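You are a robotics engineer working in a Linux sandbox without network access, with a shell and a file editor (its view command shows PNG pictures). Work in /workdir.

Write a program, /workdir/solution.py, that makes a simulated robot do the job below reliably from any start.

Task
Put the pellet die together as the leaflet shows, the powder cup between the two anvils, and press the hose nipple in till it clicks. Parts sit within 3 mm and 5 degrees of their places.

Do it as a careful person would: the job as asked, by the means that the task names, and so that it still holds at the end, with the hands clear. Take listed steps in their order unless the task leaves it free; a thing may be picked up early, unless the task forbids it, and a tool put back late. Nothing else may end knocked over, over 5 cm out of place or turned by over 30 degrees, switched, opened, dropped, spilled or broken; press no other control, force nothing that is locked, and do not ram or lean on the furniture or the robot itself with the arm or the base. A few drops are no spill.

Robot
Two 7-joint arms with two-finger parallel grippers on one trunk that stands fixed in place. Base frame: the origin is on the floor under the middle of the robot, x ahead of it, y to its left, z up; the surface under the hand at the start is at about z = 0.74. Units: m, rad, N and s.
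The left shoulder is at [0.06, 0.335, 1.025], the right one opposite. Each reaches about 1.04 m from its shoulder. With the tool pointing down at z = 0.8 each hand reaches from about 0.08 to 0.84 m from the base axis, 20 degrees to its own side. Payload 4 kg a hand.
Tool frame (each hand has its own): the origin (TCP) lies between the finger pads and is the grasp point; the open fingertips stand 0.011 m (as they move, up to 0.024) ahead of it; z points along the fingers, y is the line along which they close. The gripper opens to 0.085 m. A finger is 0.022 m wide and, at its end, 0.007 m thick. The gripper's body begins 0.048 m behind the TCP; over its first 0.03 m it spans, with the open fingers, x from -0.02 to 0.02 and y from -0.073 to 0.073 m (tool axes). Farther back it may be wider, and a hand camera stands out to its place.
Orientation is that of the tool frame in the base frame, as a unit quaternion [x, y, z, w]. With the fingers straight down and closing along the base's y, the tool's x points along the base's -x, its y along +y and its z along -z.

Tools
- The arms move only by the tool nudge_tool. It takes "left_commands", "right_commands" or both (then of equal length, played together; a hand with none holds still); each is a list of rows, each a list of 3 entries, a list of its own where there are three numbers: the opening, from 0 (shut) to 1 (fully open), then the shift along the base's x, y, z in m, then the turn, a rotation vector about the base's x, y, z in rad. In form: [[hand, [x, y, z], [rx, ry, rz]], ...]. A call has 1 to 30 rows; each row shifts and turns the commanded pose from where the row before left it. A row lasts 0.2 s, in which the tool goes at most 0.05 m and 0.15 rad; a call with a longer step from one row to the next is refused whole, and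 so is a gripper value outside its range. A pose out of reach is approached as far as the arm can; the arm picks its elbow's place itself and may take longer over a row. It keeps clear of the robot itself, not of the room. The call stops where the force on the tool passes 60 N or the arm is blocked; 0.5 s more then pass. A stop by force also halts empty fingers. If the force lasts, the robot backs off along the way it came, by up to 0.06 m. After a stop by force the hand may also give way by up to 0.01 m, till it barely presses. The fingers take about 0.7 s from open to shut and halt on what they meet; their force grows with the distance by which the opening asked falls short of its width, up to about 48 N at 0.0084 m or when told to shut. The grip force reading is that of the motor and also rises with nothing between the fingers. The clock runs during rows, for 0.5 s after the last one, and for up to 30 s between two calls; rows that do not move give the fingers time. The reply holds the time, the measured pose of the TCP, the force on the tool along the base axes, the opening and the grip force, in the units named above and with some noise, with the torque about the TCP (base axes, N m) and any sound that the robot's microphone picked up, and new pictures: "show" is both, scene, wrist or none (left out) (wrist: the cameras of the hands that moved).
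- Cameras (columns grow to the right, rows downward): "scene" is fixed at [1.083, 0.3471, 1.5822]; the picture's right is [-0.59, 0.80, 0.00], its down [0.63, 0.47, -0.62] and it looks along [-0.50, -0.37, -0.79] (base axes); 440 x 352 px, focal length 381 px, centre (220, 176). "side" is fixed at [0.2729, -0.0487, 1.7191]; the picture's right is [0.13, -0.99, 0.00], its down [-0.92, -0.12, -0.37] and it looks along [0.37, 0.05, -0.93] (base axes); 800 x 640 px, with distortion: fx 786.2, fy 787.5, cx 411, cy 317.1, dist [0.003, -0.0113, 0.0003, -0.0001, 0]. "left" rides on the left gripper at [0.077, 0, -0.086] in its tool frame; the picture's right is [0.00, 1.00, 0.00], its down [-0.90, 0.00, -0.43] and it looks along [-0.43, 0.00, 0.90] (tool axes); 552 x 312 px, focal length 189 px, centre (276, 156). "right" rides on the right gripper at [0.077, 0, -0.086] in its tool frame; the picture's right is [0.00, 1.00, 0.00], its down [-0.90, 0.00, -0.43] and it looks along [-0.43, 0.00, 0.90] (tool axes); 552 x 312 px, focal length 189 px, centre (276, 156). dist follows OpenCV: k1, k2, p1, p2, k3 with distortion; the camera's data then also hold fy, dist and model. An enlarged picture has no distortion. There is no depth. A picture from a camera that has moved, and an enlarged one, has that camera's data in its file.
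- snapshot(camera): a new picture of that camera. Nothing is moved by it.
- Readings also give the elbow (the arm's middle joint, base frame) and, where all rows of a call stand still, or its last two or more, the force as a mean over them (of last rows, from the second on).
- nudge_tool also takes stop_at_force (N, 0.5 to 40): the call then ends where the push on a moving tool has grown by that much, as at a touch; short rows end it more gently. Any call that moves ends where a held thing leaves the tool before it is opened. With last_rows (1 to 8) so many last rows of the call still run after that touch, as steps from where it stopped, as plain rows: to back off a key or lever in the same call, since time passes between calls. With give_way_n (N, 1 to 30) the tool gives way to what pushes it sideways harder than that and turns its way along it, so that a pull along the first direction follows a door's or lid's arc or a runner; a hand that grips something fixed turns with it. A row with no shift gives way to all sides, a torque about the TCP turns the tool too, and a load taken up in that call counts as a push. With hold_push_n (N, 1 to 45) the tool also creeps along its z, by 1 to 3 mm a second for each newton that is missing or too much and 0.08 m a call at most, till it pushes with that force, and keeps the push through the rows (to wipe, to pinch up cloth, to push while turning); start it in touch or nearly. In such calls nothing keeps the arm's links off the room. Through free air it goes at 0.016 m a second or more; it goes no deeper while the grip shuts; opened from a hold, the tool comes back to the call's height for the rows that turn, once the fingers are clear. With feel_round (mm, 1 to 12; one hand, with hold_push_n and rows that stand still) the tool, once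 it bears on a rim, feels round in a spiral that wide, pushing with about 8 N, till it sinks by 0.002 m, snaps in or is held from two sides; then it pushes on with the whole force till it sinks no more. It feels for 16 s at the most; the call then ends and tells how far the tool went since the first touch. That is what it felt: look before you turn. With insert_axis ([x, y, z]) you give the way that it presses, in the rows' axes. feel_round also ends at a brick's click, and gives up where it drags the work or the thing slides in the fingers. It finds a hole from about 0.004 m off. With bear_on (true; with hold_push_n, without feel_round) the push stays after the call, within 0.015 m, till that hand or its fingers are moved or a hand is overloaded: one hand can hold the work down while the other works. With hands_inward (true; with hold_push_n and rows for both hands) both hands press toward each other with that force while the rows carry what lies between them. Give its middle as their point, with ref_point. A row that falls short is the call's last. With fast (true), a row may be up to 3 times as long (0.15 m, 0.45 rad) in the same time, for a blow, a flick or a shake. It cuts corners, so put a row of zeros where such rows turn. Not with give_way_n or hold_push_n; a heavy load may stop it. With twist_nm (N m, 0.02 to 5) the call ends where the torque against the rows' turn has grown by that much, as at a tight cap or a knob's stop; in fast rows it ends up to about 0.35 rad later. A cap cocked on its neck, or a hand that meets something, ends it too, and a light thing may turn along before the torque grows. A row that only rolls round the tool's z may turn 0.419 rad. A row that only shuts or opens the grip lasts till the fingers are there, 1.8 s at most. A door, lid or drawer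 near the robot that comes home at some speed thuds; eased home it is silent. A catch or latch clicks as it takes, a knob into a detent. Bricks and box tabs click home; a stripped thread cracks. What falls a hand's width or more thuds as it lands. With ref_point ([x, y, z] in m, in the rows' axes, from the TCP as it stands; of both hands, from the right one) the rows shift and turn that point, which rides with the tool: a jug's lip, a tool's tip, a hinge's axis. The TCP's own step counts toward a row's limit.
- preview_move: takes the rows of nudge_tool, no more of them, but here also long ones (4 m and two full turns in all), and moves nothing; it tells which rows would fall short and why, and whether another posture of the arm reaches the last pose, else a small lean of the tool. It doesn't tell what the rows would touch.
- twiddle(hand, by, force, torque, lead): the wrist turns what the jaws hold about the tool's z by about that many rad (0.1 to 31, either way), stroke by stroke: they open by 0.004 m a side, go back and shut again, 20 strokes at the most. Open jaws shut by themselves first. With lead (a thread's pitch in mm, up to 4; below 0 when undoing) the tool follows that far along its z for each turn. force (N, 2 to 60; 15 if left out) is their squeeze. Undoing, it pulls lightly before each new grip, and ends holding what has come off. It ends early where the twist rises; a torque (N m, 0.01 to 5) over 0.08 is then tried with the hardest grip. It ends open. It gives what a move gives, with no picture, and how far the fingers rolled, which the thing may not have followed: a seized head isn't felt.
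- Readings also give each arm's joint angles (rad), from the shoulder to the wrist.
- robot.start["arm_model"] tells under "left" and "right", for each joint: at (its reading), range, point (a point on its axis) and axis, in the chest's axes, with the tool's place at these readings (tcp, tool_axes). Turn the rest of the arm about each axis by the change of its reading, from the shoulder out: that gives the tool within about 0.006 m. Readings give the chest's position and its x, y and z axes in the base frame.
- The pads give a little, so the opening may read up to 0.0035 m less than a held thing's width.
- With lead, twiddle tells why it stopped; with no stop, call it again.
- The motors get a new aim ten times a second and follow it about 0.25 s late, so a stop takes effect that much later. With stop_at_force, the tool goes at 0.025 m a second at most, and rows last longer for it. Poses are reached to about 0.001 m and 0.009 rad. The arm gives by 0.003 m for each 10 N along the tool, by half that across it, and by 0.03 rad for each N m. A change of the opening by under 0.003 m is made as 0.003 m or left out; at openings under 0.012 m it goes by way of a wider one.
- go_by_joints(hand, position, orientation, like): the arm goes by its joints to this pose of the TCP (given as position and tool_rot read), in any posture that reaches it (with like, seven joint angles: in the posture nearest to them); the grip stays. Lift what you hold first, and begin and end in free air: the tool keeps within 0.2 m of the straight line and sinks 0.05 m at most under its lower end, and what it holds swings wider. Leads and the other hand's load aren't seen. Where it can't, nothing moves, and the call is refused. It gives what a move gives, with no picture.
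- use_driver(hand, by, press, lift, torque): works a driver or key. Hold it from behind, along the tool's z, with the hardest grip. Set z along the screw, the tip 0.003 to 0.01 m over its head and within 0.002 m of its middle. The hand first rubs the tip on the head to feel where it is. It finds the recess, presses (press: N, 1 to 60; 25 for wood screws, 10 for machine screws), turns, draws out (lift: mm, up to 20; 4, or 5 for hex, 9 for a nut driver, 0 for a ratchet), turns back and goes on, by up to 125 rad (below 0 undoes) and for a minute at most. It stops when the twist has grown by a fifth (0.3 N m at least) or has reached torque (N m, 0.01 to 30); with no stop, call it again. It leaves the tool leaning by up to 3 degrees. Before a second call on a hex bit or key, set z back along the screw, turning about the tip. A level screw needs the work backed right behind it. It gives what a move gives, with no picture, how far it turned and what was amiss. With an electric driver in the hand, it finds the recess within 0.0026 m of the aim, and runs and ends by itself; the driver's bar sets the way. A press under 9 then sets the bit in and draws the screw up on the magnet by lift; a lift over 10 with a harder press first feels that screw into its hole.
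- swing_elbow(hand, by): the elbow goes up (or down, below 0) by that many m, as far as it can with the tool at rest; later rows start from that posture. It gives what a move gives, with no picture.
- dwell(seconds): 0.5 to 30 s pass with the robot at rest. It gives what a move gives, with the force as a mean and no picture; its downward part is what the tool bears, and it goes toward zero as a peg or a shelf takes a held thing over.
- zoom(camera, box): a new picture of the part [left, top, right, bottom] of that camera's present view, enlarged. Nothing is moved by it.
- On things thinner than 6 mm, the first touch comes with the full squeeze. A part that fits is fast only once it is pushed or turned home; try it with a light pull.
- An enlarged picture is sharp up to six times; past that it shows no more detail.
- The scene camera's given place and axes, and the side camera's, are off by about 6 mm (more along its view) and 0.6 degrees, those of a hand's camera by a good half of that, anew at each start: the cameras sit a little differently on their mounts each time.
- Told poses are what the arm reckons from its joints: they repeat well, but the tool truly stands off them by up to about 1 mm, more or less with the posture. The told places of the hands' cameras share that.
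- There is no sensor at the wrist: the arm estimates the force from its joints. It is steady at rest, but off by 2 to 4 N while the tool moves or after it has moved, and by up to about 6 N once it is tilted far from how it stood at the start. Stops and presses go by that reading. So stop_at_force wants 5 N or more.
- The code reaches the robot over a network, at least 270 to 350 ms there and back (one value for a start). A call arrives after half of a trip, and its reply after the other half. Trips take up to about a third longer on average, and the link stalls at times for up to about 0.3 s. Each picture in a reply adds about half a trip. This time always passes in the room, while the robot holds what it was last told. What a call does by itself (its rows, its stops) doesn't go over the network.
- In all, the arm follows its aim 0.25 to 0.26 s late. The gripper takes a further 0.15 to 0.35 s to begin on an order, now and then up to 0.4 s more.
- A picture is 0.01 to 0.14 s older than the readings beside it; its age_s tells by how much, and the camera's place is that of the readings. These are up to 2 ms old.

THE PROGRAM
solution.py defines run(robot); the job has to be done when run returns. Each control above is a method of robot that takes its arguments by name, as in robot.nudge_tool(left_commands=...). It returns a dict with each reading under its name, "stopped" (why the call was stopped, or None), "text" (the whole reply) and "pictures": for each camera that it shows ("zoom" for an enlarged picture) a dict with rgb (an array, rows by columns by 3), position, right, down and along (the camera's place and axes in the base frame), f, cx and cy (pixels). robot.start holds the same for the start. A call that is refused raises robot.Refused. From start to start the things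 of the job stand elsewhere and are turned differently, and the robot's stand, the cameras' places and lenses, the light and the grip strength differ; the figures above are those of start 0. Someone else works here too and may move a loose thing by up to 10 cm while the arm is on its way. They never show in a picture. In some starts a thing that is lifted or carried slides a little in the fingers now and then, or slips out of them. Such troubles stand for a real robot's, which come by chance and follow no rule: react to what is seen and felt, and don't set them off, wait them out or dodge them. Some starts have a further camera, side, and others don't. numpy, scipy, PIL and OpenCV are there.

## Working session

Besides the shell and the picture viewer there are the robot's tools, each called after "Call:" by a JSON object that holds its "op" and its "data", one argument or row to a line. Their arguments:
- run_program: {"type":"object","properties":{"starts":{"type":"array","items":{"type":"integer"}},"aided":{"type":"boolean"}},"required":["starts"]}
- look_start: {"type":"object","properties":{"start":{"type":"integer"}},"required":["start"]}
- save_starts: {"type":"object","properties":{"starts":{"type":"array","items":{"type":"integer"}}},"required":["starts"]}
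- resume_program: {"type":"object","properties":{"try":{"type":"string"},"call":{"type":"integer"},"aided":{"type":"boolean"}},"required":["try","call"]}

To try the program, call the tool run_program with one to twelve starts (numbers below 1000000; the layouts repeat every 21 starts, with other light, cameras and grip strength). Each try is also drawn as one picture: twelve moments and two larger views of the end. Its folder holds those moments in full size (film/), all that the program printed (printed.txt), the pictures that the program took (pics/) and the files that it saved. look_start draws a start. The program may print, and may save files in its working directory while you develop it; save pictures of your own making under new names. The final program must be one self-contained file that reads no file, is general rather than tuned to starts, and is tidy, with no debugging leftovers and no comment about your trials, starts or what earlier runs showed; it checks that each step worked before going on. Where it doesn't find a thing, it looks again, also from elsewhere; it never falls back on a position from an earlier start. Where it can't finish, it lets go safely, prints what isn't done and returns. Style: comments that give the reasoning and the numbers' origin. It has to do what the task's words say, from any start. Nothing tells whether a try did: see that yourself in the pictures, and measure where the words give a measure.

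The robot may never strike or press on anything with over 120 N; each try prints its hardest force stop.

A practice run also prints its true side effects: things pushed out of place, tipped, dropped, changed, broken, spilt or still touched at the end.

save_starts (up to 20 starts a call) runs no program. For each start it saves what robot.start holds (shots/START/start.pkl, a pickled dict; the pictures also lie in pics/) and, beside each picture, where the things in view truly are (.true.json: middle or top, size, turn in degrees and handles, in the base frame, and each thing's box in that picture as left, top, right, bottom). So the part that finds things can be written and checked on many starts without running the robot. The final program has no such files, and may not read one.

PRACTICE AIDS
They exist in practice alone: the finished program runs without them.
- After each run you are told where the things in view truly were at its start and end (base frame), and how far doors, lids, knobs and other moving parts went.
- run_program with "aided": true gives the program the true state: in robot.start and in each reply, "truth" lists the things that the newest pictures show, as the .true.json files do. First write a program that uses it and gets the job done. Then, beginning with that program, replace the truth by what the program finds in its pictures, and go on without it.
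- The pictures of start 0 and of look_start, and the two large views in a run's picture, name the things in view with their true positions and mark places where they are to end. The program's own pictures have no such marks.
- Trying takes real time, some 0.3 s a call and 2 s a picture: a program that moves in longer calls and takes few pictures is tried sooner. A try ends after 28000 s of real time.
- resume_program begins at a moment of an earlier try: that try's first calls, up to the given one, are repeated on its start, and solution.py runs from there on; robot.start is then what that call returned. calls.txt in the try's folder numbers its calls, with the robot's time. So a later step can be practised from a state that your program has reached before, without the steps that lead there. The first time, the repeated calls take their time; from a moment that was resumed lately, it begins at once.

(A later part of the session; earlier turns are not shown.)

View /workdir/v/a.png

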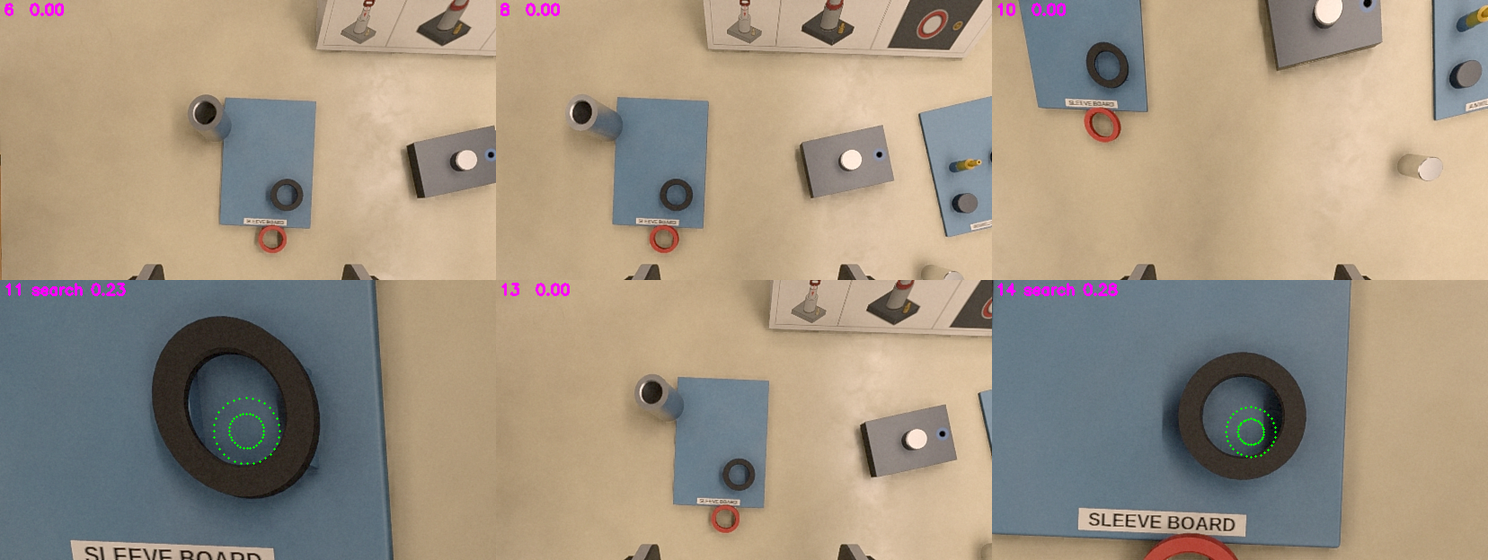

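```bash
cd /workdir && wc -l main.py dev.py && sed -n 1,420p main.py
```

```text
 1086 main.py
  101 dev.py
 1187 total
import re
from dataclasses import dataclass, replace
from itertools import islice

import cv2
import numpy as np
from scipy.spatial.transform import Rotation

UP = np.array([0.0, 0.0, 1.0])
STILL = [0.0, 0.0, 0.0]
TABLE = 0.74
BOARD = 0.006
FULL_OPENING = 0.085
WRIST = 0.3095
QUARTER = np.pi / 2


@dataclass(frozen=True)
class Kind:
    name: str
    radius: float
    height: float
    rings: tuple
    colour: str
    face: float
    depth: float = 0.0
    squeeze: float = 0.0
    wall: float = 0.0
    shape: tuple = ()

    @property
    def size(self):
        return np.hypot(self.radius, self.height / 2)

    @property
    def flanks(self):
        chamfer = self.rings[0][1]
        return self.shape or (((self.radius, chamfer), (self.radius, self.height - chamfer)),)


BOSS = Kind("die base", 0.016, 0.036, ((0.01455, 0), (0.016, 0.0015)), "grey", 0.008)
PORT = Kind("hose port", 0.01, 0.022, ((0.01, 0), (0.00525, 0)), "blue", 0.0078)
NIPPLE = Kind("hose nipple", 0.008, 0.041, ((0.008, 0.015), (0.00355, 0), (0.00195, 0)), "brass", 0.0055, 0.026, 0.016,
              shape=(((0.00355, 0), (0.0047, 0.006)), ((0.004, 0.006), (0.0047, 0.011)),
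                     ((0.008, 0.015), (0.008, 0.031)), ((0.004, 0.031), (0.004, 0.0405))))
SEAL = Kind("base seal", 0.026, 0.005, ((0.026, 0), (0.0174, 0), (0.0164, 0.001)), "grey", 0.0215, 0.0055, 0.0125, 0.0125)
SLEEVE = Kind("die sleeve", 0.026, 0.058, ((0.026, 0), (0.01785, 0), (0.01625, 0.0016)), "grey", 0.022, 0.025, 0.012)
ANVIL = Kind("die anvil", 0.016, 0.014, ((0.016, 0.001), (0.015, 0)), "grey", 0.008, 0.0072, 0.006)
CUP = Kind("powder cup", 0.016, 0.012, ((0.016, 0), (0.0151, 0)), "red", 0.008, 0.0064, 0.0035)
PLUNGER = Kind("die plunger", 0.016, 0.05, ((0.016, 0.0012), (0.0148, 0)), "grey", 0.008, 0.025, 0.012)
COLLAR = Kind("sealing collar", 0.023, 0.01, ((0.023, 0), (0.01735, 0), (0.0163, 0.001)), "red", 0.02, 0.0075, 0.005)
PARTS = (SLEEVE, SEAL, COLLAR, CUP, NIPPLE, PLUNGER, ANVIL)


@dataclass(frozen=True)
class Place:
    kind: Kind
    level: float
    guide: "Place" = None


ON_BOSS, ON_PORT = Place(BOSS, 0.014), Place(PORT, 0.0)
NIPPLE_STEP = Place(NIPPLE, 0.031, ON_PORT)
SLEEVE_STEP = Place(SLEEVE, 0.063, ON_BOSS)
PLUNGER_STEP = Place(PLUNGER, 0.104, SLEEVE_STEP)
STEPS = [NIPPLE_STEP, Place(SEAL, 0.005, ON_BOSS), SLEEVE_STEP,
         Place(ANVIL, 0.028, SLEEVE_STEP), Place(CUP, 0.040, SLEEVE_STEP), Place(ANVIL, 0.054, SLEEVE_STEP),
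         PLUNGER_STEP, Place(COLLAR, 0.073, PLUNGER_STEP)]
PORT_OFFSET = 0.051
PRESSES = {NIPPLE: ((18, 24, 30, 36, 42), (36, 42, 45)), SEAL: ((15, 25), (25, 35), (35, 42))}


@dataclass(eq=False)
class Thing:
    kind: Kind
    top: np.ndarray
    axis: np.ndarray
    support: float = 0.0

    @property
    def foot(self):
        return self.top - self.axis * self.kind.height

    @property
    def middle(self):
        return self.top - self.axis * self.kind.height / 2

    @property
    def bottom(self):
        return self.middle[2] - self.extent(UP) / 2

    @property
    def lean(self):
        return np.degrees(np.arccos(np.clip(self.axis[2], -1, 1)))

    @property
    def fallen(self):
        return self.lean > 25

    @property
    def lying(self):
        return 25 < self.lean < 155

    def extent(self, direction):
        along = min(abs(self.axis @ direction), 1.0)
        return 2 * self.kind.radius * np.sqrt(1 - along ** 2) + self.kind.height * along

    def flipped(self):
        return replace(self, top=self.foot, axis=-self.axis)

    def raised(self, height):
        return replace(self, top=self.top + height * UP)


@dataclass(frozen=True)
class Pose:
    position: np.ndarray
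    rotation: Rotation

    def apply(self, points):
        return self.position + self.rotation.apply(points)

    def inverse(self):
        back = self.rotation.inv()
        return Pose(-back.apply(self.position), back)

    def carry(self, thing):
        return replace(thing, top=self.apply(thing.top), axis=self.rotation.apply(thing.axis))

    def shifted(self, shift):
        return Pose(self.position + shift, self.rotation)

    def toward(self, other, share):
        turn = (other.rotation * self.rotation.inv()).as_rotvec()
        return Pose(self.position + share * (other.position - self.position),
                    Rotation.from_rotvec(share * turn) * self.rotation)

    @property
    def forward(self):
        return unit(self.rotation.apply([1.0, 0, 0]) * [1, 1, 0])

    @property
    def heading(self):
        return np.arctan2(self.forward[1], self.forward[0])


class Trouble(Exception):
    pass


def unit(vector):
    vector = np.asarray(vector, float)
    return vector / np.linalg.norm(vector, axis=-1, keepdims=True)


def apart(a, b):
    return np.linalg.norm(a[..., :2] - b[..., :2], axis=-1)


def in_reach(point):
    return 0.3 < point[0] < 0.9


def swing(a, b):
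    cross = np.cross(a, b)
    sine = np.linalg.norm(cross)
    return Rotation.from_rotvec(cross * np.arctan2(sine, a @ b) / max(sine, 1e-12))


def attitude(heading, tilt):
    return Rotation.from_euler("ZYX", [heading, -tilt, np.pi])


def fingertip(opening):
    return 0.011 + np.sqrt(0.0575 ** 2 - (opening / 2 - 0.0057) ** 2) - 0.044


def circle(count):
    angle = np.arange(count) * 2 * np.pi / count
    return np.stack([np.cos(angle), np.sin(angle), 0 * angle], 1)


def either_way(reach, step):
    return np.arange(-round(reach / step), round(reach / step) + 1) * step


def square(reach, step):
    return np.stack(np.meshgrid(*[either_way(reach, step)] * 2), -1).reshape(-1, 1, 2)


def best_first(trials):
    return [thing for _, thing in sorted(trials, key=lambda trial: -trial[0])]


# ---------------------------------------------------------------- pictures

PITCH = np.radians(25.48)
MOUNT = Pose(np.array([0.0768, 0, -0.0862]), Rotation.from_matrix(
    np.array([[0, 1, 0], [-np.cos(PITCH), 0, -np.sin(PITCH)], [-np.sin(PITCH), 0, np.cos(PITCH)]]).T))


def tool_rotation(picture):
    return Rotation.from_matrix(np.array([picture["right"], picture["down"], picture["along"]]).T) * MOUNT.rotation.inv()


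class View:
    def __init__(self, picture, told, mount, opening):
        rotation = tool_rotation(picture)
        self.tool = Pose(picture["position"] - rotation.apply(told), rotation)
        self.set_mount(mount)
        self.opening = opening
        self.f = picture["f"]
        self.centre = np.array([picture["cx"], picture["cy"]]) - 0.5
        self.image = cv2.GaussianBlur(picture["rgb"].astype(np.float32), (0, 0), 0.8)
        self.size = np.array(self.image.shape[1::-1])

    def set_mount(self, mount):
        self.position = self.tool.apply(mount.position)
        self.axes = (self.tool.rotation * mount.rotation).as_matrix()

    def project(self, points):
        local = (points - self.position) @ self.axes
        return local[..., :2] / np.maximum(local[..., 2:], 1e-3) * self.f + self.centre

    def pixel(self, point):
        return (point - self.position) @ self.axes[:, 2] / self.f

    def nudged(self, point, pixels):
        return point + self.axes[:, :2] @ pixels * self.pixel(point)

    def on_level(self, point, level):
        ray = point - self.position
        return self.position + ray * (level - self.position[2]) / ray[2]

    def off_sight(self, point, targets):
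        return np.linalg.norm(np.cross(point - self.position, unit(targets - self.position)), axis=-1)

    def sample(self, pixels):
        grid = pixels.reshape(-1, pixels.shape[-2], 2).astype(np.float32)
        colours = cv2.remap(self.image, grid, None, cv2.INTER_LINEAR, borderMode=cv2.BORDER_REPLICATE)
        return colours.reshape(pixels.shape[:-1] + (3,))

    def sees(self, points):
        pixels = self.project(points)
        seen = np.all((pixels > 2) & (pixels < self.size - 3), axis=-1)
        turn = self.tool.rotation.as_matrix()
        eye = (self.position - self.tool.position) @ turn
        ray = (points - self.position) @ turn + 1e-9
        half, tip = self.opening / 2, fingertip(self.opening)
        boxes = [([-0.04, -0.075, -0.15], [0.022, 0.075, -0.048])]
        for side in (-1, 1):
            boxes.append(([-0.012, side * (half - 0.001), -0.05], [0.012, side * (half + 0.009), tip + 0.001]))
            boxes.append(([-0.015, side * (half + 0.002), -0.05], [0.015, side * (half + 0.025), tip - 0.02]))
        for corner, opposite in boxes:
            a, b = (corner - eye) / ray, (opposite - eye) / ray
            enter, leave = np.minimum(a, b).max(-1), np.maximum(a, b).min(-1)
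            seen &= ~((enter < leave) & (enter < 1) & (leave > 0))
        return seen

    def outline(self, points, tangents):
        pixels = self.project(points)
        along = unit(self.project(points + 1e-4 * tangents) - pixels)
        return pixels, along[:, ::-1] * [1, -1]

    def edges(self, pixels, normals, reach):
        steps = np.arange(-reach - 1, reach + 1.01, 0.5)
        colours = self.sample(pixels[:, None] + steps[:, None] * normals[:, None])
        slope = np.linalg.norm(colours[:, 2:] - colours[:, :-2], axis=2)
        before, middle, after = slope[:, :-2], slope[:, 1:-1], slope[:, 2:]
        steps = steps[2:-2]
        peak = (middle >= before) & (middle >= after)
        best = np.argmax(peak * np.sqrt(middle) * np.exp(-(steps / reach) ** 2), axis=1)
        a, b, c = (part[np.arange(len(best)), best] for part in (before, middle, after))
        vertex = np.clip(0.25 * (a - c) / np.minimum(a - 2 * b + c, -1e-3), -0.25, 0.25)
        return steps[best] + vertex, b * peak.any(1)


def fit_outline(view, outline, start, spread, expected=None):
    x, spread = np.array(start, float), np.array(spread)
    expected = start if expected is None else expected
    for reach in 4, 3, 3, 2, 2:
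        pixels, normals = outline(x)
        offset, strength = view.edges(pixels, normals, reach)
        jacobian = np.stack([((outline(x + d)[0] - pixels) * normals).sum(1) / 1e-5
                             for d in np.eye(len(x)) * 1e-5], 1)
        step = np.zeros(len(x))
        for _ in range(5):
            weight = np.minimum(strength / 10, 1) / (1 + ((offset - jacobian @ step) * 5 / reach) ** 2)
            step = np.linalg.solve(jacobian.T @ (jacobian * weight[:, None]) + np.diag(spread ** -2),
                                   jacobian.T @ (weight * offset) + (expected - x) / spread ** 2)
        x += step
    return x, (np.abs(offset - jacobian @ step) < 0.8) & (strength > 3)


def fit_mount(view):
    share = np.linspace(0, 1, 24)[:, None]
    points, tangents = [], []
    for y in (-view.opening / 2, view.opening / 2):
        for a, b in np.array([[[-0.006, y, 0.011], [0.005, y, 0.011]], [[-0.011, y, 0.006], [-0.011, y, -0.016]]]):
            points.append(a + share * (b - a))
            tangents.append(0 * share + unit(b - a))
    points, tangents = np.vstack(points), np.vstack(tangents)
    shifts = np.mgrid[-10:11, -10:11, -13:14].reshape(3, -1).T * 1e-3
    outward = np.sign(points[:, 1:2]) * [0, 0.0008, 0]
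    turn = view.tool.rotation.as_matrix().T
    gap, pad = (view.sample(view.project(view.tool.position + (points + side * outward - shifts[:, None]) @ turn))
                for side in (-1, 1))
    start = np.r_[shifts[(gap - pad).mean((1, 2)).argmax()], STILL]

    def mount(x):
        return Pose(MOUNT.position + x[:3], Rotation.from_rotvec(x[3:]) * MOUNT.rotation)

    def outline(x):
        view.set_mount(mount(x))
        return view.outline(view.tool.apply(points), view.tool.rotation.apply(tangents))

    x, on_edge = fit_outline(view, outline, start, [0.004] * 6, np.zeros(6))
    return mount(x), on_edge.mean()


def visible_edges(view, thing, count):
    axis, sight = thing.axis, view.position - thing.top
    out = swing(UP, axis).apply(circle(count))
    facing = unit(sight) @ axis
    rings = thing.kind.rings[:1 if thing.lying and facing < 0.6 else None] if facing > 0.15 else ()
    edges = [(depth, radius * out, np.cross(axis, out)) for radius, depth in rings]
    sight -= (sight @ axis) * axis
    for ends in thing.kind.flanks if thing.lying else ():
        for radius, depth in set(ends) - set(rings):
            near = out[out @ sight > radius][::round(max(0.016 / radius, 1))]
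            edges.append((depth, radius * near, np.cross(axis, near)))
        radii, depths = np.linspace(*ends, int(count * (ends[1][1] - ends[0][1]) / 0.08) + 4)[1:-1].T[..., None]
        graze = np.arccos(min(radii.mean() / np.linalg.norm(sight), 1))
        for side in Rotation.from_rotvec([graze * axis, -graze * axis]).apply(unit(sight)):
            edges.append((depths, radii * side, axis + 0 * depths))
    if not edges:
        return None
    points = np.vstack([thing.top - depth * axis + radial for depth, radial, _ in edges])
    seen = view.sees(points)
    return (points[seen], np.vstack([tangent for *_, tangent in edges])[seen]) if seen.mean() > 0.3 else None


def rough_fits(view, guess, sideways, deep):
    if not (edges := visible_edges(view, guess, 40)):
        return []
    pixels, normals = view.outline(*edges)
    middle, distance = view.project(guess.top), np.linalg.norm(guess.top - view.position)
    stride = max(0.0004 / view.pixel(guess.top), 1.0)
    shifts = square(sideways / view.pixel(guess.top), stride)
    trials = []
    for further in either_way(deep, 0.002):
        moved = middle + (pixels - middle) * distance / (distance + further) + shifts
        across = view.sample(moved + 0.8 * stride * normals) - view.sample(moved - 0.8 * stride * normals)
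        score = ((across ** 2).sum(2) ** 0.25).mean(1)
        ray = view.nudged(guess.top, shifts[score.argmax(), 0]) - view.position
        trials.append((score.max(), replace(guess, top=view.position + ray * (1 + further / distance))))
    return best_first(trials)


def fine_fit(view, start, lean):
    if not (edges := visible_edges(view, start, 96)):
        return replace(start, support=0.0)
    across = swing(UP, start.axis).apply(np.eye(3)[:2])

    def motion(x):
        turn = Rotation.from_rotvec(x[3:] @ across)
        return Pose(start.top + x[:3] - turn.apply(start.top), turn)

    def outline(x):
        moved = motion(x)
        return view.outline(moved.apply(edges[0]), moved.rotation.apply(edges[1]))

    x, on_edge = fit_outline(view, outline, np.zeros(5), [0.005] * 3 + [lean] * 2)
    return replace(motion(x).carry(start), support=on_edge.mean())


def colour_fits(view, thing):
    kind = thing.kind
    face = thing.top - kind.rings[0][1] * thing.axis + kind.face * swing(UP, thing.axis).apply(circle(24))
    red, green, blue = colour = np.median(view.sample(view.project(face)[None])[0], axis=0)
    shares = {"red": red - green, "brass": green - blue, "blue": blue - red, "grey": 0.18 * (colour.max() + 30)}
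    return max(shares, key=shares.get) == kind.colour


def measure(view, guess, sideways=0.005, deep=0.01, lean=0.1, floor=0.0):
    if guess.kind is not NIPPLE and (view.position - guess.middle) @ guess.axis < 0:
        seen = measure(view, guess.flipped(), sideways, deep, lean, floor)
        return seen and seen.flipped()

    def refined(starts):
        fits = [fine_fit(view, start, lean) for start in starts]
        return [fit for fit in fits if fit.support > 0.55 and fit.bottom > floor]

    fits = refined([guess] + rough_fits(view, guess, sideways, deep)[:6])
    if lean > 0.05 and all(fit.support < 0.75 for fit in fits):
        for slope in np.vstack([0.13 * circle(6), 0.26 * circle(10)]):
            leaning = replace(guess, axis=swing(UP, guess.axis).apply(unit(UP + slope)))
            fits += refined(rough_fits(view, leaning, sideways, deep)[:1])
    return max(fits, key=lambda fit: fit.support, default=None)


def grain(image):
    along_rows, along_columns = np.gradient(image, axis=(0, 1))
    field = ((along_rows + 1j * along_columns) ** 2).sum(2)
    field /= np.abs(field) + 4
    return np.dstack([field.real, field.imag])


def level_grid(view, level, pitch):
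    middle = view.on_level(view.position + view.axes @ np.r_[view.size / 2 - view.centre, view.f], level)
    return middle + np.mgrid[-0.24:0.3:pitch, -0.35:0.35:pitch, :1][..., 0].transpose(1, 2, 0)


def peaks(grid, score, least):
    found = (score == cv2.dilate(score, np.ones((15, 15)))) & (score > least)
    return grid[found][np.argsort(-score[found])]


def candidates(view, kind, level):
    depth = kind.rings[0][1]
```

```bash
cd /workdir && sed -n 420,800p main.py
```

```text
    depth = kind.rings[0][1]
    grid = level_grid(view, level - depth, 0.001)
    field = grain(view.sample(view.project(grid)))
    u, v = np.mgrid[-30:31, -30:31]
    pattern = sum(np.exp(2j * np.arctan2(v, u) - (np.hypot(u, v) - 1000 * radius) ** 2)
                  for radius, below in kind.rings if abs(below - depth) < 0.003)
    pattern /= np.abs(pattern).sum()
    score = cv2.filter2D(field[..., 0], -1, pattern.real) + cv2.filter2D(field[..., 1], -1, pattern.imag)
    things = [Thing(kind, point + depth * UP, UP) for point in peaks(grid, score, 0.45)]
    return [thing for thing in things if view.sees(thing.top[None])[0] and colour_fits(view, thing)]


def blotches(view, kind, known):
    grid = level_grid(view, TABLE + kind.radius, 0.002)
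    picture, free = view.sample(view.project(grid)), view.sees(grid)
    for other in known:
        for point in other.top, other.middle, other.foot:
            free &= view.off_sight(point, grid) > other.kind.radius + 0.002
    backgrounds = cv2.medianBlur(picture.astype(np.uint8), 41), np.median(picture[free], axis=0)
    odd = np.min([np.linalg.norm(picture - background, axis=2) for background in backgrounds], axis=0)
    odd = np.minimum(odd / 40, 1) ** 2 * free * (picture[..., 2] < 1.25 * picture[..., 0] + 5)
    score = cv2.GaussianBlur(odd, (0, 0), kind.size / 0.002 / 2.2)
    return [point for point in peaks(grid, score, 0.15) if in_reach(point) and abs(point[1] - view.position[1]) < 0.28]


def any_pose(view, kind, point):
    field = cv2.GaussianBlur(grain(view.image - cv2.GaussianBlur(view.image, (0, 0), 2)), (0, 0), 2.5)
    shifts = square(0.025 / view.pixel(point), 3)
    leans = np.radians((0, 90) if kind.height > 2 * kind.radius else (0, 15, 30, 45, 60, 75, 90))
    axes = np.vstack([np.sin(lean) * circle(int(47 * np.sin(lean)) + 1) + np.cos(lean) * UP for lean in leans])
    trials = []
    for floor in TABLE + BOARD / 2, TABLE + PORT.height:
        for axis in axes:
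            guess = Thing(kind, point, axis if kind is NIPPLE or axis @ (view.position - point) > 0 else -axis)
            guess.top = view.on_level(point, floor + guess.extent(UP) / 2) + guess.axis * kind.height / 2
            if edges := visible_edges(view, guess, 40):
                pixels, normals = view.outline(*edges)
                wanted = (normals @ [1j, 1]) ** 2
                found = cv2.remap(field, (pixels + shifts).astype(np.float32), None, cv2.INTER_NEAREST)
                score = (found[..., 0] @ wanted.real + found[..., 1] @ wanted.imag) / len(wanted)
                top = view.on_level(view.nudged(guess.top, shifts[score.argmax(), 0]), guess.top[2])
                trials.append((score.max(), replace(guess, top=top)))
    fits = [measure(view, start, 0.002, 0.006, 0.2, TABLE - 0.005) for start in best_first(trials)[:5]]
    return max(filter(None, fits), key=lambda fit: fit.support, default=None)


def mottle(view, thing):
    sight = unit(view.position - thing.middle)
    across = unit(np.cross(thing.axis, sight))
    (radius, first), (_, last) = max(thing.kind.flanks)
    angles, depths = np.meshgrid(np.linspace(-0.7, 0.7, 15), np.linspace(first + 0.002, last - 0.002, 15))
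    out = np.sin(angles)[..., None] * across + np.cos(angles)[..., None] * np.cross(across, thing.axis)
    return np.median(view.sample(view.project(thing.top - depths[..., None] * thing.axis + radius * out)).std(0))


def right_way_up(view, thing):
    facing = unit(view.position - thing.middle) @ thing.axis
    if thing.kind is not CUP or abs(facing) < 0.3:
        return thing
    front = thing if facing > 0 else thing.flipped()
    return front if colour_fits(view, front) else front.flipped()


# ---------------------------------------------------------------- hands

POSTURE = [-0.25, 0.4, -0.7, 1.55, 0.5, 0.95, -0.6]


def hand_points(opening):
    tip, half = fingertip(opening), opening / 2
    points = []
    for back, thick, wide in ((0, 0.007, 0.011), (0.012, 0.008, 0.011), (0.022, 0.013, 0.012), (0.035, 0.018, 0.014),
                              (0.05, 0.03, 0.019), (0.07, 0.036, 0.02), (0.09, 0.036, 0.02)):
        points += [[x, side * (half + y), tip - back] for side in (-1, 1)
                   for x in (-wide, 0, wide) for y in (0, thick / 2, thick)]
    points += [MOUNT.position + [x, y, 0.012] for x in (-0.02, 0.02) for y in (-0.02, 0.02)]
    return np.array(points)


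class Hand:
    def __init__(self, robot, side, sounds):
        self.robot, self.side, self.sounds = robot, side, sounds
        self.sign = 1 if side == "left" else -1
        self.model = robot.start["arm_model"][side]
        self.shoulder = (np.array(robot.start["chest position"])
                         + np.array(self.model["point"][1]) @ np.array(robot.start["chest axes"]))
        self.mount = MOUNT
        self.held = self.width = None
        self.heading, self.tilt = 0.0, np.radians(25)
        self.read(robot.start)
        picture = robot.start["pictures"][side]
        self.told = tool_rotation(picture).inv().apply(picture["position"] - self.pose.position)
        self.aim = self.pose
        self.asked = FULL_OPENING

    def read(self, reply):
        self.pose = Pose(np.array(reply[f"{self.side}_position"]), Rotation.from_quat(reply[f"{self.side}_tool_rot"]))
        self.opening = reply[f"{self.side}_opening"]

    def send(self, steps, **options):
        rows = [[float(np.clip(self.asked / FULL_OPENING, 0, 1)), list(shift), list(turn)] for shift, turn in steps]
        reply = self.robot.nudge_tool(**{f"{self.side}_commands": rows}, **options)
        self.read(reply)
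        self.sounds += re.findall(r"\w+", " ".join(re.findall(r"heard:(.*)", reply["text"])))
        if self.held and "left the tool" in (reply["stopped"] or ""):
            self.aim = self.pose
            self.lose()
        return reply["stopped"]

    def move(self, *poses, stride=0.03, **options):
        steps, last = [], self.aim
        for pose in poses:
            shift = pose.position - last.position
            turn = (pose.rotation * last.rotation.inv()).as_rotvec()
            count = int(max(np.linalg.norm(shift) / stride, np.linalg.norm(turn) / 0.13)) + 1
            steps += [(shift / count, turn / count)] * count
            last = pose
        stopped = any(self.send(steps[first:first + 30], **options) for first in range(0, len(steps), 30))
        miss = np.linalg.norm(self.pose.position - last.position)
        arrived = not stopped and miss < 0.003
        self.aim = last.toward(self.pose, 0.4) if arrived else self.pose
        return arrived

    def settle(self, pose):
        for _ in range(3):
            if apart(self.pose.position, pose.position) > 0.0004:
                self.move(pose)

    def lower(self, pose, force=7):
        self.move(pose, stride=0.003, stop_at_force=force)
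        return self.pose.position[2] - pose.position[2]

    def rise(self, height):
        goal = self.pose.shifted(height * UP)
        if not any(self.move(goal, stride=0.01) for _ in range(3)):
            raise Trouble(f"the {self.side} hand cannot get up")

    def push(self, force, **options):
        self.send([(STILL, STILL)] * 10, hold_push_n=force, insert_axis=[0, 0, -1], **options)
        self.aim = self.pose

    def grip(self, opening):
        self.asked = opening
        self.send([(STILL, STILL)])

    def take_posture(self, pose):
        self.read(self.robot.go_by_joints(hand=self.side, position=pose.position.tolist(),
                                          orientation=pose.rotation.as_quat().tolist(), like=POSTURE))
        self.aim = self.pose

    def bearing(self, thing):
        return np.arctan2(*(thing.top - self.shoulder)[1::-1])

    def stretch(self, pose):
        return np.linalg.norm(pose.apply([0, 0, -WRIST]) - self.shoulder)

    def zoom(self, middle, times):
        half = np.array([276, 156]) / times
        middle = np.clip(middle, half, [552, 312] - half)
        box = np.clip(np.r_[middle - half, middle + half], 0, [552, 312, 552, 312])
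        picture = self.robot.zoom(camera=self.side, box=box.tolist())["pictures"]["zoom"]
        return View(picture, self.told, self.mount, self.opening)

    def zoom_on(self, point, radius):
        local = self.mount.inverse().apply(self.pose.inverse().apply(point))
        f = self.robot.start["pictures"][self.side]["f"]
        return self.zoom(np.array([276, 156]) + f * local[:2] / local[2], np.clip(156 * local[2] / f / radius, 1, 6))

    def look(self, thing):
        if thing.fallen:
            return self.zoom_on(thing.middle, thing.kind.size + 0.01)
        return self.zoom_on(thing.top - thing.kind.rings[0][1] / 2 * UP, thing.kind.radius + 0.01)

    def measure(self, guess, **ranges):
        return measure(self.look(guess), guess, **ranges)

    def seek(self, kind, point):
        view = self.zoom_on(point, kind.size + 0.03)
        seen = any_pose(view, kind, point)
        if not seen or not view.sees(np.array([seen.top, seen.middle, seen.foot])).all():
            return None
        if seen.lying and (seen.support < 0.72 or kind in (ANVIL, CUP) and mottle(view, seen) > 15):
            return None
        return right_way_up(view, seen)

    def calibrate(self):
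        self.mount, support = fit_mount(self.zoom([276, 212], 2.5))
        return support > 0.7

    def check_hold(self):
        if self.opening < (0.003 if self.width == self.held.kind.wall else self.width - 0.0016):
            self.lose()
        expected = self.pose.carry(self.held)
        if expected.fallen:
            return
        for slide in (0.0, 0.009, 0.018):
            view = self.look(expected.raised(-slide))
            if seen := measure(view, view.tool.carry(self.held).raised(-slide)):
                self.held = view.tool.inverse().carry(seen)
                return

    def lose(self):
        lost, self.held = self.held, None
        raise Trouble(f"the {lost.kind.name} has slipped out of the fingers")

    def let_go(self):
        self.held = None
        self.grip(self.width + 0.008)

    def outline(self):
        points = hand_points(min(self.opening, self.asked))
        if self.held:
            rim = swing(UP, self.held.axis).apply(circle(8)) * self.held.kind.radius
            points = np.vstack([points, self.held.foot + rim, self.held.top + rim])
        return points


def top_grasp(thing, heading, tilt):
    kind, frame = thing.kind, swing(UP, thing.axis)
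    width = kind.wall or 2 * kind.radius
    rotation = frame * attitude(heading, tilt)
    offset = [0.008 if kind.wall else 0.005, width / 2 - kind.radius, kind.depth]
    corner = thing.top - (frame * Rotation.from_euler("z", heading)).apply(offset)
    return Pose(corner - rotation.apply([-0.011, 0, fingertip(width)]), rotation), width


def side_grasp(thing, heading, tilt):
    width = 2 * thing.kind.radius
    if thing.lying:
        along = np.arctan2(thing.axis[1], thing.axis[0])
        quarters = round((heading - along) / QUARTER)
        heading, width = along + quarters * QUARTER, thing.kind.height if quarters % 2 else width
    rotation = attitude(heading, tilt)
    room = thing.extent(UP) / 2 - 0.002
    back = room / 2
    aside = min((room - back * np.cos(tilt)) / np.sin(tilt) - 0.011, 0)
    return Pose(thing.middle - rotation.apply([aside, 0, fingertip(width) - back]), rotation), width


def grasp(thing, heading, tilt):
    return (side_grasp if thing.fallen else top_grasp)(thing, heading, tilt)


def best_heading(hand, thing, tilt, others, room, tried=()):
    bearing = hand.bearing(thing)
    options = []
    for off in np.radians(np.arange(-70, 71, 7)):
        pose, width = grasp(thing, bearing + off, tilt)
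        off = (pose.heading - bearing + np.pi) % (2 * np.pi) - np.pi if thing.fallen else off
        placed = pose.apply(hand_points(width + room))
        clear = min([np.maximum(apart(placed, other.top) - other.kind.radius, placed[:, 2] - other.top[2]).min()
                     for other in others], default=1)
        stretch = max(hand.stretch(pose), hand.stretch(pose.shifted((0.88 - pose.position[2]) * UP)))
        cost = off ** 2 + 2 * (max(0.008 - clear, 0) / 0.004) ** 2 + (max(stretch - 0.70, 0) / 0.01) ** 2
        cost += 3 * sum(np.cos(pose.heading - heading) > 0.94 for heading in tried)
        if thing.lying and width == thing.kind.height:
            cost += 1.5 + abs(thing.lean - 90) / 5
        options.append((cost, bearing + off))
    return min(options)


# ---------------------------------------------------------------- the job

FAR, NEAR = 25, 8
STATIONS = [(0.25, FAR), (-0.2, FAR), (0.22, NEAR), (-0.22, NEAR), (0.05, FAR), (0.42, FAR), (-0.38, FAR), (-0.02, NEAR),
            (0.42, NEAR), (-0.42, NEAR)]


def station(y, tilt):
    rotation = attitude(0, np.radians(tilt))
    return Pose(np.array([0.465, y, 1.34]) + rotation.apply([0, 0, WRIST]), rotation)


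class Job:
    def __init__(self, robot):
        self.sounds = []
        self.hands = [Hand(robot, "left", self.sounds), Hand(robot, "right", self.sounds)]
        self.hand = self.hands[0]
        self.loose = []
        self.done = []
        self.grips = []
        self.centre = self.port = None

    def seat(self, place):
        return Thing(place.kind, (self.port if place.kind in (PORT, NIPPLE) else self.centre) + place.level * UP, UP)

    @property
    def known(self):
        return self.loose + [self.seat(place) for place in [ON_BOSS] + self.done]

    def missing(self, kind):
        wanted = sum(step.kind is kind for step in STEPS if step not in self.done)
        return wanted - sum(thing.kind is kind for thing in self.loose)

    def tried(self, thing):
        return [heading for other, heading in self.grips if other.kind is thing.kind and apart(other.middle, thing.middle) < 0.01]

    @property
    def clicked(self):
        return [sound for sound in self.sounds if sound in ("snap", "click", "pop")][-1:] in (["snap"], ["click"])

    # ---- getting about

    def headroom(self, pose):
        tallest = max([TABLE + BOARD + SLEEVE.height] + [self.seat(step).top[2] for step in self.done if self.centre is not None])
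        return max(tallest + 0.014 - pose.apply(self.hand.outline())[:, 2].min(), 0.0)

    def travel(self, goal):
        way = [pose.shifted(lift * UP) for pose in (self.hand.aim, goal) if (lift := self.headroom(pose))] + [goal]
        if not self.hand.move(*way) and not (apart(self.hand.pose.position, goal.position) < 0.01 and self.hand.move(goal)):
            raise Trouble(f"the {self.hand.side} hand was held up on its way")

    def park(self):
        rest = Pose(np.array([0.56, 0.4 * self.hand.sign, 0.98]), attitude(0, np.radians(16)))
        if apart(self.hand.pose.position, rest.position) > 0.02:
            self.travel(rest)

    def use(self, hand):
        if hand is not self.hand:
            self.park()
            self.hand = hand

    def look_over(self, thing):
        hand = self.hand
        rotation = attitude(hand.heading, min(hand.tilt, np.radians(44)))
        pose = Pose((thing.middle if thing.fallen else thing.top) + 0.15 * UP - rotation.apply(hand.mount.position), rotation)
        if hand.held:
            gap = (thing.top - pose.apply(hand.held.foot)) @ pose.forward - thing.kind.radius - hand.held.kind.radius
            pose = pose.shifted(min(gap - 0.008, 0) * pose.forward)
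        pose = pose.shifted(max(thing.top[2] + 0.014 - pose.apply(hand.outline())[:, 2].min(), 0) * UP)
        self.travel(pose.shifted(self.headroom(pose) * UP))

    # ---- finding things

    def view_from(self, y, tilt):
        if not self.hand.held:
            self.use(self.hands[y < 0])
            self.hand.asked = FULL_OPENING
        self.travel(station(y, tilt))
        return self.hand.zoom([276, 101], 1.53)

    def credible(self, thing):
        return thing.support > (0.65 if in_reach(thing.middle) else 0.8) and len(self.tried(thing)) < 3

    def search(self, view, kind, lowest, highest, known=()):
        tries = 0
        for guess in candidates(view, kind, min(lowest + 0.012, (lowest + highest) / 2)):
            if any(view.off_sight(other.top, guess.top) < other.kind.radius for other in known):
                continue
            if abs(guess.top[1] - view.position[1]) > 0.3 or (tries := tries + 1) > 6:
                continue
            seen = self.hand.measure(guess, deep=0.018)
            if seen and self.credible(seen) and lowest < seen.top[2] < highest:
                known = [*known, seen]
                yield seen

    def spot_die(self, view):
        beside = NIPPLE_STEP if self.done else ON_PORT
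        middle = next((step for step in (PLUNGER_STEP, SLEEVE_STEP) if step in self.done), ON_BOSS)

        def search(place):
            level = TABLE + PORT.height + place.level
            return self.search(view, place.kind, level - 0.008, level + 0.008)

        for port in search(beside):
            for centre in search(middle):
                if abs(apart(port.top, centre.top) - PORT_OFFSET) < 0.005:
                    self.port, self.centre = (np.r_[thing.top[:2], TABLE + PORT.height] for thing in (port, centre))
                    return True
        return False

    def find_die(self):
        for y, tilt in (0.08, FAR), (0.02, NEAR), (0.18, FAR):
            if self.spot_die(self.view_from(y * self.hand.sign, tilt)):
                return
        raise Trouble("the die base is not to be seen")

    def spot_standing(self, view):
        for kind in PARTS:
            lowest = TABLE + kind.height - 0.006
            self.loose += islice(self.search(view, kind, lowest, lowest + 0.034, self.known), self.missing(kind))
```

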